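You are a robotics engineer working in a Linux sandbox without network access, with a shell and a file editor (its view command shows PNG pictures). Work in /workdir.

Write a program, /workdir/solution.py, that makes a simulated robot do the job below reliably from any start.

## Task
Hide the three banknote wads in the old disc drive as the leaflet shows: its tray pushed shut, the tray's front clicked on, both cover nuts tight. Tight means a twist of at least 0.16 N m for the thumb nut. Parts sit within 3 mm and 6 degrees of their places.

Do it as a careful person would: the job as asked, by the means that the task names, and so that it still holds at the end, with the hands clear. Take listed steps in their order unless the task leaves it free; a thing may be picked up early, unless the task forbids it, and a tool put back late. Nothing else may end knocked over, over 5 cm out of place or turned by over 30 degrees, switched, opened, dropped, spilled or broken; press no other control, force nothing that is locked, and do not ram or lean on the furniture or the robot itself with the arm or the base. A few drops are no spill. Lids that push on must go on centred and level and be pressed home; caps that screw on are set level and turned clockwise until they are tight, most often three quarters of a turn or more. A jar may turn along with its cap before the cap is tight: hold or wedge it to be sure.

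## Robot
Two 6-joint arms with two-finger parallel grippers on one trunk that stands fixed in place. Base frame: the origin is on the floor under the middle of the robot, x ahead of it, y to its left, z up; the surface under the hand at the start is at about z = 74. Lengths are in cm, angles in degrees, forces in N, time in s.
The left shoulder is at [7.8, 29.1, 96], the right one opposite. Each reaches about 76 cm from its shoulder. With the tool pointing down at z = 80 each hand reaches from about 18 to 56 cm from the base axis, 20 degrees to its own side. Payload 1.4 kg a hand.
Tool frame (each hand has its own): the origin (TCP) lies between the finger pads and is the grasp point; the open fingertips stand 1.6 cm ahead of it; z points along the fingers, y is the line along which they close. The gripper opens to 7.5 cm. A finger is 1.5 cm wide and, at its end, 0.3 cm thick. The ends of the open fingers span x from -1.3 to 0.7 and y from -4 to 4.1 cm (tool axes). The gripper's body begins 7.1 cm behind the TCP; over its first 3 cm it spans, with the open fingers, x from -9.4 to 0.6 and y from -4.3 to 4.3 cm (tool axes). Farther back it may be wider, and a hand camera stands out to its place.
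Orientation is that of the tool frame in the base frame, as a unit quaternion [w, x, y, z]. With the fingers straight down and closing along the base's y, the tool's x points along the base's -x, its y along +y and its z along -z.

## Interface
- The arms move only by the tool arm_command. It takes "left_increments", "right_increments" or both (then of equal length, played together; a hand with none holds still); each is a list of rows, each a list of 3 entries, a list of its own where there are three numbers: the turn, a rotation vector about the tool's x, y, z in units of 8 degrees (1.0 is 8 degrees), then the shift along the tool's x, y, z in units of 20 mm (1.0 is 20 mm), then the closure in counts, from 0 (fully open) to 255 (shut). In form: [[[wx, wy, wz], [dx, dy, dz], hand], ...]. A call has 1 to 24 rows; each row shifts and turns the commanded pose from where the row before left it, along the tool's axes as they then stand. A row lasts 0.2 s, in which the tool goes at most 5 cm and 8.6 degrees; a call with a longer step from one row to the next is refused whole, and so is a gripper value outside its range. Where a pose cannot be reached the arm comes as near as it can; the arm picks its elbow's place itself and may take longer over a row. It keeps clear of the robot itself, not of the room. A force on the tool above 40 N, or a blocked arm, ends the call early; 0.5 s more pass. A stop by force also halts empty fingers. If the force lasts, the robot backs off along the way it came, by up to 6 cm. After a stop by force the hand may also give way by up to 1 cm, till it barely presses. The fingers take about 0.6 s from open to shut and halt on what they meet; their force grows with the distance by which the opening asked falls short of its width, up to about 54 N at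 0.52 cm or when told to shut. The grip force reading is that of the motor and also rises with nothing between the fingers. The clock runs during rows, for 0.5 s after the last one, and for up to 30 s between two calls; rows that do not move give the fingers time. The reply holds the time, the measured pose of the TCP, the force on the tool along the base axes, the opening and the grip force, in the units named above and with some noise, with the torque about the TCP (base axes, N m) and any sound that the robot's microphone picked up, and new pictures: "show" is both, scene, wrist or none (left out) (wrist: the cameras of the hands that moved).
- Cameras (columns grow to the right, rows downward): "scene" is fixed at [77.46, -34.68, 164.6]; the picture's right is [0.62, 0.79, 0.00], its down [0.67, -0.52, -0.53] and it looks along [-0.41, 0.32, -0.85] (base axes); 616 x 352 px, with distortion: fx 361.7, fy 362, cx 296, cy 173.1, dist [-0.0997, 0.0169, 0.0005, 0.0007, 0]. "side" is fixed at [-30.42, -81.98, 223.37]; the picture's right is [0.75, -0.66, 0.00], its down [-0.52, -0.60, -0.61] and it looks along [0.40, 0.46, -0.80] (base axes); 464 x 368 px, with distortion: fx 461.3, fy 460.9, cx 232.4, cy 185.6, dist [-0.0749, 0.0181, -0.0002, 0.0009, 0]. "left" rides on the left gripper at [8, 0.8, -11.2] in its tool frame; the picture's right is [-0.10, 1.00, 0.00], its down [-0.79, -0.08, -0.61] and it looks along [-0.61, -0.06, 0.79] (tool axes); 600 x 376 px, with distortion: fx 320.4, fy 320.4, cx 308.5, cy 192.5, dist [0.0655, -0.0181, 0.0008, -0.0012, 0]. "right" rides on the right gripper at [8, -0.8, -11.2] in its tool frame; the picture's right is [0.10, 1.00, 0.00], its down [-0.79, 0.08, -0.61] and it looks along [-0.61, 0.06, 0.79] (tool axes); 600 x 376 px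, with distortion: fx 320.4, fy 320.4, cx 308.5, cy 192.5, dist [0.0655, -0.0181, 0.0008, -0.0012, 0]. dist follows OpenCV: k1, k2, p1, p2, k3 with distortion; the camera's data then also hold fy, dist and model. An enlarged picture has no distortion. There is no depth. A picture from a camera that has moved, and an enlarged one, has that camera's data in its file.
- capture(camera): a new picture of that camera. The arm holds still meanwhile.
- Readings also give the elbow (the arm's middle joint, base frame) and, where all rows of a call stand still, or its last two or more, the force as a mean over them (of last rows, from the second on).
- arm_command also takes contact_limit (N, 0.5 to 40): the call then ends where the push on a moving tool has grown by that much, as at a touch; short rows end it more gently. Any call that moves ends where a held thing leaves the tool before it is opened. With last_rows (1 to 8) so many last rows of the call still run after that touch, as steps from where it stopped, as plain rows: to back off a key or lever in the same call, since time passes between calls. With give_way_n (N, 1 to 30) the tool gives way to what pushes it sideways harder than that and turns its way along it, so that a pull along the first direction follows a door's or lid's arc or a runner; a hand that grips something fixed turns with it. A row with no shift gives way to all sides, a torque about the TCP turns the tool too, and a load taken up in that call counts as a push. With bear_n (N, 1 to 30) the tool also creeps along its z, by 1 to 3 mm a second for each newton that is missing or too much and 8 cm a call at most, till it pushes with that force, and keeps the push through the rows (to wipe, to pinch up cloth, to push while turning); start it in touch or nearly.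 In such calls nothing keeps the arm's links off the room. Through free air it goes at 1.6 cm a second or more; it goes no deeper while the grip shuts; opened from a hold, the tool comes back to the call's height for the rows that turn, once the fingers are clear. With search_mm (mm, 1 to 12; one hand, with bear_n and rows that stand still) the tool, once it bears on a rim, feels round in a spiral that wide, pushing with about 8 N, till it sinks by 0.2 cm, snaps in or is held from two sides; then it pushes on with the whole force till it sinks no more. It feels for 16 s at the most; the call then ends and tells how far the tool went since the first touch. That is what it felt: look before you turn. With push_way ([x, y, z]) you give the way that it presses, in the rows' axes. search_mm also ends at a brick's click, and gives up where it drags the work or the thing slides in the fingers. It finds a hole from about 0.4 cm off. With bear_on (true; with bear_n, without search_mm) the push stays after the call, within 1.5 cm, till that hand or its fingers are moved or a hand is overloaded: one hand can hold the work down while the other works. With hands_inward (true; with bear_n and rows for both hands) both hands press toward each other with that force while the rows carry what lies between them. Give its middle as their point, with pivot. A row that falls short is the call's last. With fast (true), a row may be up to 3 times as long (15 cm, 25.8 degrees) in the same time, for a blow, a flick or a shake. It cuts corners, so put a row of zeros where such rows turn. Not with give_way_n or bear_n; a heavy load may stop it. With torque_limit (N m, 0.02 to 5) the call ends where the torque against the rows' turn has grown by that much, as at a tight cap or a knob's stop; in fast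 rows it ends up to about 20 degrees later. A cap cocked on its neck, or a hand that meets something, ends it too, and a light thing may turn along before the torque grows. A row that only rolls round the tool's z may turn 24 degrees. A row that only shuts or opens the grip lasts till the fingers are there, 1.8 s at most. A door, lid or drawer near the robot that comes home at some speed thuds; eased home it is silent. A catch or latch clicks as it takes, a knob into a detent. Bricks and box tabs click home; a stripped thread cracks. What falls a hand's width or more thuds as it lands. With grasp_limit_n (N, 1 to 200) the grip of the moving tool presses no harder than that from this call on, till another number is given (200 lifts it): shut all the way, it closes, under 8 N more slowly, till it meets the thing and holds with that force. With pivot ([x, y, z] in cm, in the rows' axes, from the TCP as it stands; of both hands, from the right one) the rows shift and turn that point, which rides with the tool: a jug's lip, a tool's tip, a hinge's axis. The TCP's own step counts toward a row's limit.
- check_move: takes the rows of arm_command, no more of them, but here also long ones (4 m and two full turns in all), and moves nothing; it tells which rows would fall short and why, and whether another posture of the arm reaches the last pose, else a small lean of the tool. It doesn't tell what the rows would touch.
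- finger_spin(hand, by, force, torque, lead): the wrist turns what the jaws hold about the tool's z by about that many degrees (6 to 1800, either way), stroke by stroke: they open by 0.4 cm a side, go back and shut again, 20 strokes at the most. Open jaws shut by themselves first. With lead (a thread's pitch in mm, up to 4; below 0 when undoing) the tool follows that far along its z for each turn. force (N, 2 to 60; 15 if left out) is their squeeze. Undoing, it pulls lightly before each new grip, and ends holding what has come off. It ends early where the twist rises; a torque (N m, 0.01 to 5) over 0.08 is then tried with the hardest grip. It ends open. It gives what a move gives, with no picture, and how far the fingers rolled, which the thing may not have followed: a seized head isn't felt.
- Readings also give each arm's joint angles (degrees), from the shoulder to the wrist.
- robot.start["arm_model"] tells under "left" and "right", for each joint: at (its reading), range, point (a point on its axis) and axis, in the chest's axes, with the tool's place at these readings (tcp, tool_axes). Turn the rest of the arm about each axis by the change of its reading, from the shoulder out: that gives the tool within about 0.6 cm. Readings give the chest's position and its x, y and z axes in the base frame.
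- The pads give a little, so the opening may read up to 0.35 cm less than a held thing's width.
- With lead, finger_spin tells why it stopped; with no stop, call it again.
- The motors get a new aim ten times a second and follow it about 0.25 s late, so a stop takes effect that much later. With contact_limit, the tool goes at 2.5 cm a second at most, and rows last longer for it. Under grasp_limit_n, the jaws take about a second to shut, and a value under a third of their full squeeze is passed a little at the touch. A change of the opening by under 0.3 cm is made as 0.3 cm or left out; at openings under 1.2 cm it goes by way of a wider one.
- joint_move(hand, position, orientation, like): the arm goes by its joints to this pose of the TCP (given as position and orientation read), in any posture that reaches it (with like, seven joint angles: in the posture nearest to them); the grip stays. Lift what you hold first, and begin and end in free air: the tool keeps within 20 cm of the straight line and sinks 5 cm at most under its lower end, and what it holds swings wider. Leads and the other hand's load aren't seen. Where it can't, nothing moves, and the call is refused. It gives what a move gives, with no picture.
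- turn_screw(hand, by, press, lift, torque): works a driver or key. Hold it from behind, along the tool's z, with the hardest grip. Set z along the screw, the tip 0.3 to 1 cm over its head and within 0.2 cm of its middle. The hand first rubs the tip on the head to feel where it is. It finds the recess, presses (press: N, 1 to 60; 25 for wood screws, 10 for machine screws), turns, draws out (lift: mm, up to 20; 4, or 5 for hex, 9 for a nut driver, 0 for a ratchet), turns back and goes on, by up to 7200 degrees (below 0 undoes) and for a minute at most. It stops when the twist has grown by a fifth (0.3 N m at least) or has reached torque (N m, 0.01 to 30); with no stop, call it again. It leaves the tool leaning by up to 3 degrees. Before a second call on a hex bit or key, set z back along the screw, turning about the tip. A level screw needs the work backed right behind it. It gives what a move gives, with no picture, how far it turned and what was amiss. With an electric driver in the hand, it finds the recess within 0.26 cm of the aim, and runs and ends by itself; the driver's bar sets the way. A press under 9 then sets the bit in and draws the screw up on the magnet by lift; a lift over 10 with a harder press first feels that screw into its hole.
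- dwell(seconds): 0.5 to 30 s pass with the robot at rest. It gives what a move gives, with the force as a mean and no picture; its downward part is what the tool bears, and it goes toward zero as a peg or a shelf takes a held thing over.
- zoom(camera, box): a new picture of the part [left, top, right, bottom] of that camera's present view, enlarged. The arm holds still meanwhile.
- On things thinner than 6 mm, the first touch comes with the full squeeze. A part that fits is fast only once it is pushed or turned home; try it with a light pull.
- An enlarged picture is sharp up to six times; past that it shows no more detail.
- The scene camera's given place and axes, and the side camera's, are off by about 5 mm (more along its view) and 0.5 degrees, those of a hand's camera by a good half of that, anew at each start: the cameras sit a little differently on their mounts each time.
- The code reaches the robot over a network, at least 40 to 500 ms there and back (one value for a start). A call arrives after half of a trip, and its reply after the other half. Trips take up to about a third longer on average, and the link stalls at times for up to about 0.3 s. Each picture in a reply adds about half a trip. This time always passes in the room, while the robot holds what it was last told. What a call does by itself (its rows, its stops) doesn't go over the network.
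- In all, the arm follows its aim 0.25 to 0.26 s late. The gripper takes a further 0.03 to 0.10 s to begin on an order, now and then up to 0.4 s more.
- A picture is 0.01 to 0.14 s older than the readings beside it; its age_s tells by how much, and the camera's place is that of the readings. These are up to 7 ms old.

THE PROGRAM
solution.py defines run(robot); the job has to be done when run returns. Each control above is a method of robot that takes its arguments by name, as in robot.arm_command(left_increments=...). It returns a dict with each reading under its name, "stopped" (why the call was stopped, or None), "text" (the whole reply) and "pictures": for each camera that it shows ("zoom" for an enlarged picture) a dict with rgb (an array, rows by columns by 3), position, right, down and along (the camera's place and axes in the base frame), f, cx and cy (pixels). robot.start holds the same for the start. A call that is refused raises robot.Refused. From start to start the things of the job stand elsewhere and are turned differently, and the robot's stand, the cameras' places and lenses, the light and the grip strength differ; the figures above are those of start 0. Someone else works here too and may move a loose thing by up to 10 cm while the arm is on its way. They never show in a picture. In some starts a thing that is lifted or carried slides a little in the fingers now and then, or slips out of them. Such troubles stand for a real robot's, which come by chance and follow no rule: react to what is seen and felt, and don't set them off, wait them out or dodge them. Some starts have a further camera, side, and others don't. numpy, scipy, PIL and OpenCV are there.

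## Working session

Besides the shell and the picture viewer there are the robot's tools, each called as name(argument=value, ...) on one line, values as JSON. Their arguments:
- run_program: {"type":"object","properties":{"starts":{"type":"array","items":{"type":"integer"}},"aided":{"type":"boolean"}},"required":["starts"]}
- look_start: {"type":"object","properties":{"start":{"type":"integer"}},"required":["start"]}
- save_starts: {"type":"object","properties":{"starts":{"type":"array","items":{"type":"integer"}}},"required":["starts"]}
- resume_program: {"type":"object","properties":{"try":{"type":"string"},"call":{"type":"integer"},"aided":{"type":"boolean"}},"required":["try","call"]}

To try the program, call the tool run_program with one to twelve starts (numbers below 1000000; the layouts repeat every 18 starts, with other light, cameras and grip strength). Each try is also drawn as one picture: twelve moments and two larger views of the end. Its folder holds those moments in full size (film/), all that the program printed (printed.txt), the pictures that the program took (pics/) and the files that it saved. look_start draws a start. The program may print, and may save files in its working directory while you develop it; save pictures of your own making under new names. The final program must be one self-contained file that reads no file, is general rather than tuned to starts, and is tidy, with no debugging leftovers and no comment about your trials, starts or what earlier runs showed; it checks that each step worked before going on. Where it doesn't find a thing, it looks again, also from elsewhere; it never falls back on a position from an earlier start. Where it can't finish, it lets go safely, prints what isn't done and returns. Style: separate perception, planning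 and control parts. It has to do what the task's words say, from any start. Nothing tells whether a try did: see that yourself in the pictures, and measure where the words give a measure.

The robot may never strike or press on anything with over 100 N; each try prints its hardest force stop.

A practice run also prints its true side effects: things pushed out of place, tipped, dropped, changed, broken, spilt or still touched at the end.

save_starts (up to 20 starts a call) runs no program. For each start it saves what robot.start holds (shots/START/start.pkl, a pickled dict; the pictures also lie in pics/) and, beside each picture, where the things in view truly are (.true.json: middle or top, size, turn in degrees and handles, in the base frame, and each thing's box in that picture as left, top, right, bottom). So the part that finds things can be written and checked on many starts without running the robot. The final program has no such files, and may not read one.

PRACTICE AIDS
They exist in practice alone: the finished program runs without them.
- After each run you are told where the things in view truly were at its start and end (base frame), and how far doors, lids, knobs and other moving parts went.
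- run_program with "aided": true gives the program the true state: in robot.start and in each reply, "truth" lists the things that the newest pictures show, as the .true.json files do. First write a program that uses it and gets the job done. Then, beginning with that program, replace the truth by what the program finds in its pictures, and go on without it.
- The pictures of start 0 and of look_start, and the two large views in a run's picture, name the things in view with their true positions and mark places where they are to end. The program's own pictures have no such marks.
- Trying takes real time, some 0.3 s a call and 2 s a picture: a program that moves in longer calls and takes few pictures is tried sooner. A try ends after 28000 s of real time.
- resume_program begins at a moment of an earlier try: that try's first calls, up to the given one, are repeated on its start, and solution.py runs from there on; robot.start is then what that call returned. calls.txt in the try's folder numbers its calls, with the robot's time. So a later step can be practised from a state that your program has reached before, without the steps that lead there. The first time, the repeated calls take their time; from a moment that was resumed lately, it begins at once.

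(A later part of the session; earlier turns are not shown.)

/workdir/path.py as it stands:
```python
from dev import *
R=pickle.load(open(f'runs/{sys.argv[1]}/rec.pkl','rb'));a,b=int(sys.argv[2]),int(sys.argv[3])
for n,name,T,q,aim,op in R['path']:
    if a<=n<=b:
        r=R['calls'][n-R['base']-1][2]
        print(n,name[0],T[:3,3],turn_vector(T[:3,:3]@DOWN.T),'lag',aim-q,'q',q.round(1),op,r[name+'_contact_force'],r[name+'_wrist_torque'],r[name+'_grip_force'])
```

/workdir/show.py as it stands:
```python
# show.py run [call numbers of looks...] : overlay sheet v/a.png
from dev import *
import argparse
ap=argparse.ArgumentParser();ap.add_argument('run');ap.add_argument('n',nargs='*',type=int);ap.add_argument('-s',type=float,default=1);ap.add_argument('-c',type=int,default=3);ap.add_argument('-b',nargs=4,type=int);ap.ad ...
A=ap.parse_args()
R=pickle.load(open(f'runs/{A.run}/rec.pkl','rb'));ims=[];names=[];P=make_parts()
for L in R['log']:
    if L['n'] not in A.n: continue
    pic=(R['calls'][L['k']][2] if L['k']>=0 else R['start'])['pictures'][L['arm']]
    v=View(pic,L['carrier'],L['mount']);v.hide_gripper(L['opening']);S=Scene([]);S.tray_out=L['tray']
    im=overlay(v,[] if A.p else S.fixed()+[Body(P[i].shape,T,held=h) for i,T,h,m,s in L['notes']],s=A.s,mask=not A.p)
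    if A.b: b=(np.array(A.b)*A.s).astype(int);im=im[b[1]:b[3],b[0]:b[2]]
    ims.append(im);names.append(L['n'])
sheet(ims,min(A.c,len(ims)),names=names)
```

View /workdir/v/a.png

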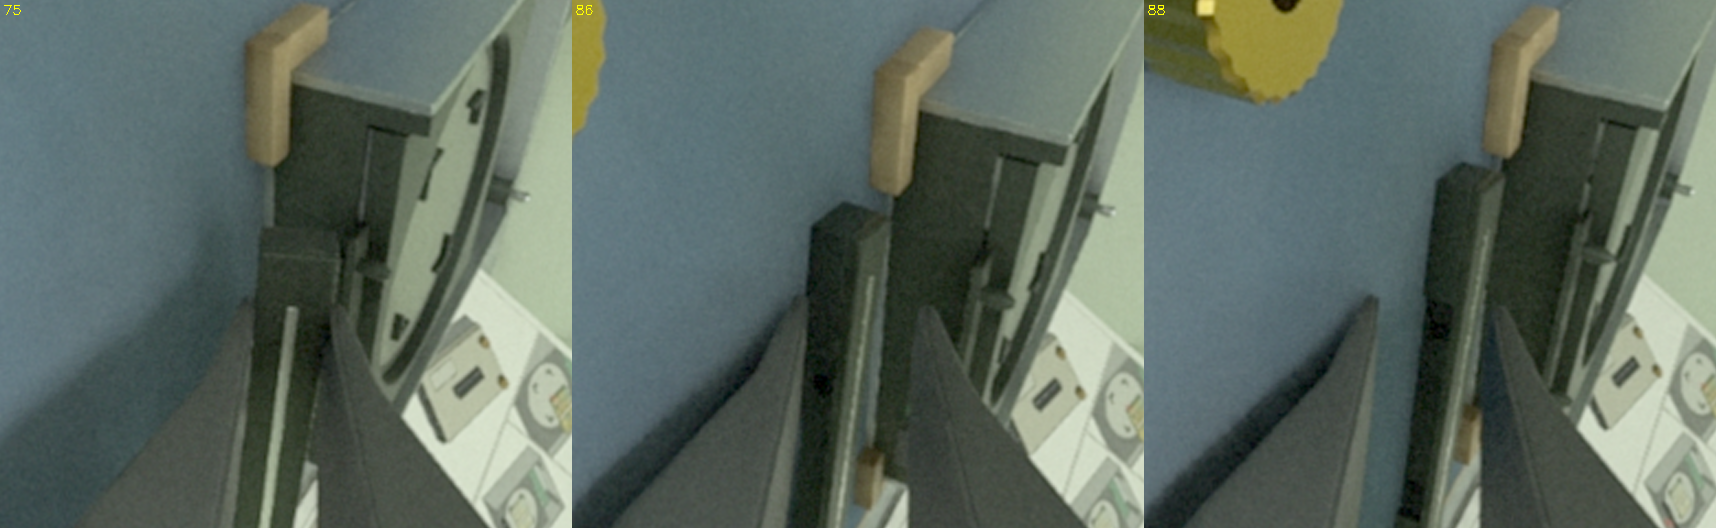

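```bash
cd /workdir && export OMP_NUM_THREADS=1 && python3 path.py 017_start12 253 283 | cut -c1-200; python3 path.py 017_start12 177 188 | cut -c1-200; python3 path.py 017_start0 99 112 | cut -c1-200; python3 show.py 017_start12 240 254 277 279 283 287 -s 2.4 -c 3 -b 180 40 430 250
```

```text
253 r [-5.21  8.85  7.93] [-13.81   3.57 149.63] lag [-0.03 -1.12  0.49 -0.18 -0.08 -0.13] q [ 53.6  44.1  80.8  54.7  99.9 -93.4] 2.24 [1.5, 2.9, -1.5] [-0.01, -0.01, 0.01] 15.3
255 r [-5.03  8.86  7.91] [-13.99   3.1  149.44] lag [ 0.    0.81  0.73 -0.43  0.38  0.13] q [ 53.5  44.1  80.9  54.1 100.  -93.4] 2.24 [-0.3, 1.2, 1.4] [0.01, 0.04, 0.03] 15.8
256 r [-5.35  8.55  7.44] [-13.55   4.45 149.28] lag [ 0.05  0.54  0.87 -0.09  0.25  0.14] q [ 53.7  44.6  81.3  54.5 100.  -93. ] 2.24 [-0.8, -0.9, 1.8] [0.06, 0.01, 0.04] 16.0
257 r [-5.23  8.66  7.43] [-13.97   4.27 149.62] lag [-0.13  0.28  0.42 -0.96  0.33 -0.3 ] q [ 53.6  44.6  81.3  54.1 100.2 -93.5] 2.24 [-1.2, -0.9, 1.0] [0.01, 0.06, 0.07] 15.5
258 r [-4.93  8.58  7.46] [-14.27   3.68 148.99] lag [ 0.06 -0.17  0.36 -0.52 -0.11 -0.07] q [ 53.4  44.5  81.3  53.6 100.2 -93.2] 2.24 [-1.3, -0.9, 0.4] [0.04, -0.03, 0.01] 15.9
259 r [-5.04  8.71  7.48] [-14.37   3.51 149.21] lag [ 0.22 -0.8   0.43 -0.01 -0.48 -0.52] q [ 53.6  44.4  81.5  53.5 100.1 -93.3] 2.24 [0.3, 1.3, -0.6] [-0.02, -0.02, -0.02] 15.9
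260 r [-5.02  8.71  7.49] [-14.37   3.51 149.23] lag [ 0.16 -0.71  0.49  0.07 -0.49 -0.5 ] q [ 53.6  44.4  81.4  53.5 100.1 -93.3] 2.24 [3.7, 3.2, 0.4] [0.01, -0.01, -0.06] 15.7
261 r [-5.06  8.72  7.47] [-14.37   3.67 149.25] lag [ 0.11 -0.8   0.58 -0.06 -0.54 -0.51] q [ 53.6  44.5  81.4  53.6 100.2 -93.3] 2.24 [1.4, 1.9, -0.8] [-0.01, 0.0, 0.01] 15.8
262 r [-5.02  8.65  7.46] [-14.36   3.66 149.13] lag [ 0.12 -0.83  0.45  0.02 -0.51 -0.54] q [ 53.5  44.5  81.4  53.6 100.2 -93.3] 2.24 [0.0, -1.1, -0.6] [0.03, -0.05, -0.01] 16.3
263 r [-5.09  8.73  7.47] [-14.36   3.69 149.25] lag [ 0.1  -0.82  0.57 -0.17 -0.55 -0.63] q [ 53.7  44.5  81.3  53.7 100.2 -93.2] 2.24 [0.3, 1.1, -1.2] [0.01, -0.04, -0.04] 16.2
264 r [-5.07  8.74  7.48] [-14.37   3.67 149.3 ] lag [-0.02 -0.85  0.59 -0.08 -0.49 -0.52] q [ 53.6  44.5  81.3  53.7 100.2 -93.3] 2.24 [0.9, 1.1, 0.3] [-0.01, 0.02, -0.01] 16.0
265 r [-5.08  8.74  7.48] [-14.37   3.67 149.31] lag [-0.04 -0.9   0.55  0.   -0.5  -0.45] q [ 53.6  44.5  81.3  53.7 100.2 -93.3] 2.24 [1.2, 1.6, 0.3] [0.0, -0.02, -0.03] 15.9
266 r [-5.08  8.74  7.48] [-14.37   3.67 149.32] lag [-0.06 -0.86  0.56 -0.03 -0.49 -0.43] q [ 53.6  44.5  81.3  53.7 100.2 -93.3] 2.24 [0.4, 1.9, -0.8] [0.0, -0.05, -0.03] 15.9
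267 r [-5.07  8.73  7.48] [-14.37   3.67 149.33] lag [-0.05 -0.85  0.55 -0.02 -0.49 -0.4 ] q [ 53.6  44.5  81.3  53.6 100.2 -93.3] 2.24 [1.7, 2.1, 0.0] [-0.02, -0.01, -0.03] 16.2
268 r [-5.06  8.72  7.48] [-14.37   3.67 149.32] lag [-0.02 -0.84  0.52 -0.02 -0.5  -0.36] q [ 53.6  44.5  81.4  53.6 100.2 -93.3] 2.24 [1.3, 1.7, -0.6] [-0.02, -0.05, 0.0] 15.9
269 r [-5.12  8.78  7.49] [-14.39   3.67 149.45] lag [-0.06 -0.82  0.53 -0.07 -0.52 -0.33] q [ 53.7  44.5  81.4  53.7 100.2 -93.4] 2.24 [1.3, 2.4, -0.5] [-0.02, -0.01, -0.04] 16.2
270 r [-4.96  8.58  7.48] [-14.37   3.65 149.22] lag [ 0.05 -0.63  0.33  0.09 -0.44 -0.13] q [ 53.4  44.4  81.6  53.5 100.2 -93.4] 2.24 [-0.6, 0.1, -1.4] [-0.01, -0.02, -0.02] 16.4
271 r [-5.15  8.76  7.49] [-14.37   3.67 149.28] lag [ 0.08 -0.46  0.42 -0.21 -0.58 -0.35] q [ 53.8  44.5  81.4  53.6 100.2 -93.2] 2.24 [1.1, -0.3, -0.4] [0.02, -0.03, 0.03] 16.0
272 r [-5.05  8.65  7.43] [-14.2    3.89 149.47] lag [-0.04  0.7   0.75 -0.81 -0.42 -0.29] q [ 53.5  44.6  81.4  53.6 100.1 -93.5] 2.24 [0.4, -0.9, 3.2] [0.03, 0.02, -0.01] 16.1
273 r [-5.18  8.75  7.43] [-13.88   3.55 149.22] lag [ 0.27  0.98  0.92 -0.68 -1.18  0.07] q [ 53.7  44.5  81.4  53.6  99.8 -93.1] 2.24 [-0.3, -1.8, 2.2] [-0.04, -0.03, 0.0] 16.1
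274 r [-5.14  8.75  7.44] [-14.21   3.71 149.41] lag [ 0.1   0.92  0.91 -0.66 -0.42 -0.26] q [ 53.7  44.6  81.4  53.6 100.1 -93.3] 2.24 [-0.3, 1.1, 2.9] [0.04, 0.0, 0.0] 16.2
275 r [-5.15  8.76  7.42] [-14.21   3.69 149.37] lag [-0.02  0.9   0.92 -0.57 -0.86 -0.14] q [ 53.7  44.6  81.4  53.6 100.1 -93.2] 2.24 [-0.8, -0.5, 3.1] [0.04, -0.01, 0.03] 15.3
276 r [-5.1   8.7   7.46] [-14.2    3.68 149.26] lag [-0.04  1.01  0.93 -0.59 -0.7  -0.21] q [ 53.6  44.5  81.4  53.6 100.1 -93.2] 2.24 [-0.1, 0.2, 2.9] [0.0, 0.02, -0.03] 15.8
278 r [-4.82  8.75  7.41] [-9.72  7.17 99.55] lag [-0.26  0.45  0.3  -0.   -0.34  0.37] q [ 51.   63.9  45.2  78.3  97.8 -45.1] 2.24 [-4.5, -4.1, -0.9] [0.04, -0.08, 0.02] 15.6
280 r [-4.83  8.9   7.49] [-9.47  7.   99.54] lag [-0.12 -0.38  0.98 -0.73  0.12 -0.1 ] q [ 51.   63.9  44.6  78.6  97.8 -45.1] 2.24 [-0.8, -1.3, -0.6] [0.05, 0.03, 0.01] 16.2
281 r [-4.86  8.93  7.48] [-9.47  7.01 99.55] lag [-0.16 -0.44  1.05 -0.76  0.13 -0.14] q [ 51.1  64.   44.6  78.7  97.8 -45.1] 3.16 [0.1, 0.3, 0.8] [0.01, 0.04, 0.0] 0.0
282 r [-4.65  9.01 10.33] [-9.51  6.68 99.49] lag [-0.01 -1.37  0.29  0.08  0.08 -0.04] q [ 51.   63.8  38.2  84.9  97.8 -45.2] 3.16 [0.0, 0.6, -1.1] [0.02, -0.01, 0.05] 0.1
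177 l [ 2.05 25.42  3.26] [-15.72 -15.63 -88.95] lag [ 0.17 -0.97  0.33 -0.5  -0.35 -0.21] q [ 15.4  35.6 103.   30.6  70.4 -73.5] 1.97 [1.3, -0.5, 0.8] [-0.01, 0.05, 0.02] 37.5
178 l [ 1.81 25.5   5.23] [-16.24 -14.82 -88.82] lag [ 0.08 -1.65 -0.78  0.15 -0.01  0.05] q [ 15.3  33.4 101.3  35.4  70.4 -73.5] 1.97 [-0.1, -0.4, -4.0] [0.01, -0.02, 0.0] 37.4
180 l [-0.25  0.45  9.86] [-15.73 -14.65 -89.36] lag [ 0.12 -0.04 -0.56 -0.29  0.15  0.53] q [ 45.2  52.2  56.2  52.2  75.6 -43.3] 1.97 [-3.5, 3.4, -2.1] [-0.06, -0.03, 0.01] 37.2
182 l [-0.16  0.54  8.95] [-15.89 -14.62 -89.11] lag [-0.29  0.36 -0.28 -0.45 -0.42  0.39] q [ 44.9  52.8  57.5  50.5  75.5 -43.2] 1.97 [-1.3, 0.7, -1.2] [0.02, -0.04, -0.04] 37.5
183 l [-0.09  0.6   8.65] [-15.9  -14.48 -89.05] lag [-0.16 -1.87  0.1  -0.75 -0.08  0.39] q [ 44.8  52.9  57.5  50.2  75.5 -43.3] 1.97 [-0.8, 0.7, -4.2] [-0.04, -0.07, -0.01] 37.6
184 l [-0.24  0.56  8.63] [-15.75 -14.36 -89.07] lag [-0.14 -2.21  0.26 -0.82 -0.17  0.35] q [ 45.   52.8  57.8  50.1  75.6 -43.1] 1.97 [5.1, -3.6, -2.8] [-0.05, -0.03, -0.01] 37.3
186 l [-0.16  0.54  7.93] [-16.03 -14.88 -89.03] lag [-0.26  0.37 -0.34 -0.9  -0.23  0.14] q [ 44.8  53.   59.5  48.   75.4 -43.1] 1.97 [-2.1, 1.6, -1.7] [0.02, -0.01, -0.04] 36.9
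187 l [-0.03  0.5   7.8 ] [-15.77 -15.13 -89.01] lag [-0.13  0.12 -0.25 -1.05  0.19  0.16] q [ 44.9  53.2  59.5  47.6  75.6 -43.1] 1.97 [-2.4, 2.5, -1.3] [0.0, 0.0, 0.01] 37.1
99 r [ -4.06 -13.46   5.08] [  0.35   0.1  -10.35] lag [ 0.41  1.79  0.57 -1.32  0.84  0.58] q [27.1 41.9 89.3 48.7 90.6 38.2] 7.46 [1.1, -1.5, 8.5] [0.32, -0.09, 0.0] 0.1
101 r [ -3.67 -12.02   5.04] [  3.29  -0.88 -10.67] lag [-0.05  1.78  0.43  1.08  2.79 -0.48] q [27.5 41.9 89.4 46.3 88.6 39.3] 3.01 [0.8, 2.1, 5.0] [0.17, 0.01, 0.0] 0.4
102 r [ -3.7  -12.12   5.04] [  3.18  -0.65 -10.46] lag [-0.5   2.15  0.75  1.12  2.87 -0.89] q [27.3 42.  89.3 46.7 88.6 39. ] 3.04 [-1.0, 1.2, 4.7] [0.16, -0.01, -0.02] 1.0
103 r [ -3.69 -12.13   5.03] [  3.07  -0.77 -10.46] lag [-0.69  2.42  0.86  1.38  2.98 -1.06] q [27.4 42.  89.3 46.6 88.7 39. ] 3.04 [-0.1, 1.1, 5.8] [0.14, 0.02, 0.01] 0.7
104 r [ -3.65 -12.57   5.05] [  2.96  -0.32 -10.42] lag [-0.27  2.61  1.05  1.11  3.4  -0.57] q [26.9 42.1 89.3 47.1 88.6 38.4] 3.01 [-0.8, 1.8, 6.7] [0.15, -0.02, -0.03] 0.7
105 r [ -3.65 -12.53   5.01] [  2.96  -0.44 -10.36] lag [ 0.16  2.89  1.06  1.38  3.61 -0.12] q [27.1 42.1 89.3 46.9 88.6 38.4] 3.01 [1.3, 0.0, 8.7] [0.21, -0.02, -0.01] 0.4
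106 r [ -3.71 -12.61   5.02] [  2.73  -0.32 -10.44] lag [ 0.27  3.16  1.13  1.32  3.72 -0.17] q [27.2 42.  89.4 47.1 88.8 38.5] 3.04 [-0.5, -0.7, 9.7] [0.23, -0.05, 0.0] 0.4
107 r [ -3.69 -12.63   5.01] [  2.62  -0.43 -10.46] lag [ 0.29  3.42  1.2   1.43  3.82 -0.35] q [27.2 42.  89.4 47.1 88.9 38.5] 3.01 [-1.5, 0.3, 10.0] [0.26, -0.05, -0.02] 1.3
108 r [ -3.73 -12.58   5.01] [  2.5   -0.43 -10.41] lag [ 0.21  3.64  1.35  1.44  3.97 -0.52] q [27.3 42.1 89.3 47.2 89.  38.6] 3.01 [0.6, 0.9, 9.8] [0.28, -0.04, 0.01] 0.8
109 r [ -3.73 -12.62   5.  ] [  2.39  -0.31 -10.34] lag [ 0.06  3.77  1.65  1.28  4.19 -0.58] q [27.2 42.2 89.1 47.4 89.1 38.4] 3.04 [-0.4, 0.5, 10.6] [0.25, -0.02, -0.03] 1.6
110 r [ -3.67 -12.66   4.98] [  2.39  -0.43 -10.45] lag [ 0.11  4.    1.77  1.27  4.38 -0.43] q [27.1 42.2 89.2 47.3 89.1 38.5] 3.01 [1.1, 1.4, 11.9] [0.29, -0.05, -0.02] 0.9
111 r [ -3.7  -12.64   4.96] [  2.39  -0.43 -10.37] lag [ 0.19  4.22  1.85  1.5   4.63 -0.51] q [27.2 42.2 89.2 47.2 89.1 38.5] 3.04 [0.7, 1.5, 12.7] [0.27, -0.02, -0.02] 0.8
112 r [ -3.66 -12.63   4.88] [  2.34  -0.47 -10.31] lag [ 0.1   5.98  2.86 -1.55  4.81 -0.31] q [27.2 42.3 89.2 47.  89.2 38.4] 3.01 [1.7, 1.2, 20.6] [0.4, -0.02, 0.02] 0.7
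```

View /workdir/v/a.png

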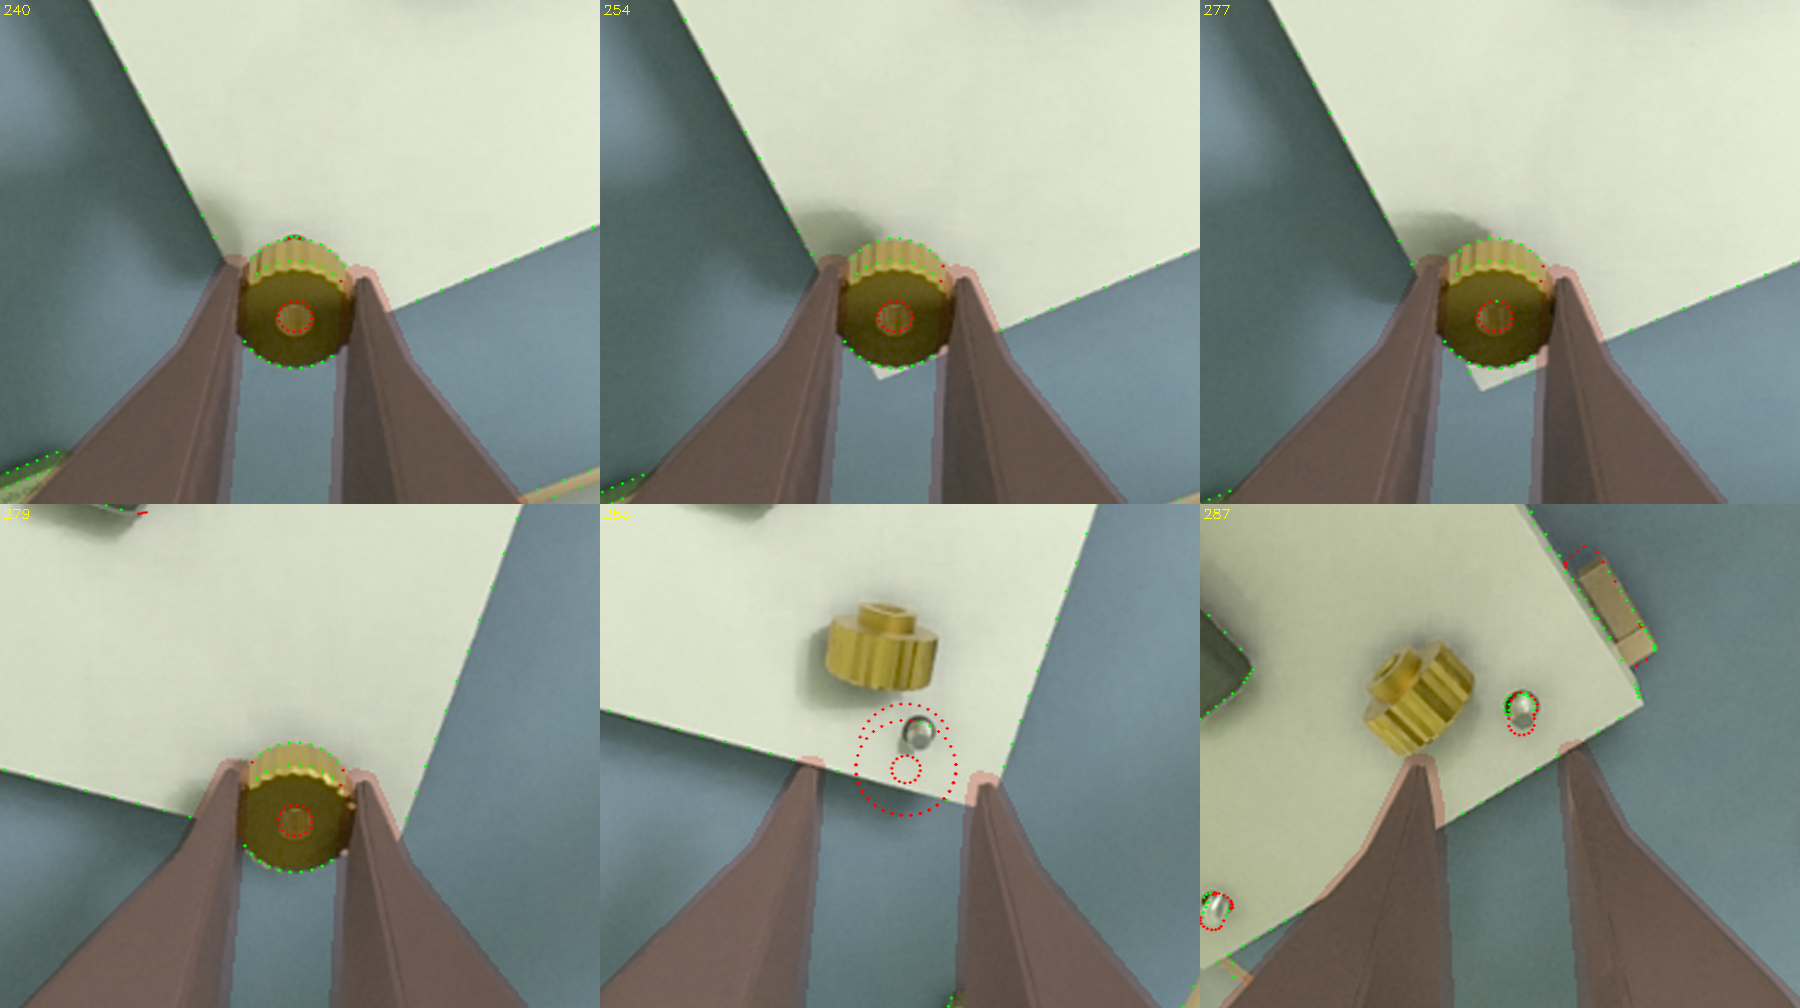

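```bash
cd /workdir && ls && wc -l src/*
```

```text
P.json
an1.py
an2.py
an3.py
an4.py
an5.py
an6.py
an7.py
an8.py
an_drift.py
build.sh
calib1.py
calib2.py
calib3.py
calib4.py
cams.pkl
dev.py
ed.py
exp
fake.py
fric.npy
lib0.py
mk.sh
mont.py
objs.pkl
old
orth.py
path.py
pics
plot.py
pmodel.py
runs
shots
show.py
sim1.py
sim2.py
solution.py
src
start0
startviews.pkl
t_dbg.py
t_edge.py
t_find.py
t_front.py
t_hold.py
t_mount.py
t_plan.py
t_reg.py
v
vw.py
  118 src/a_base.py
   99 src/b_shape.py
  155 src/c_models.py
  340 src/d_track.py
   64 src/e_filter.py
  305 src/f_find.py
  198 src/g_plan.py
  171 src/h_arm.py
  414 src/i_job.py
 1864 total
```

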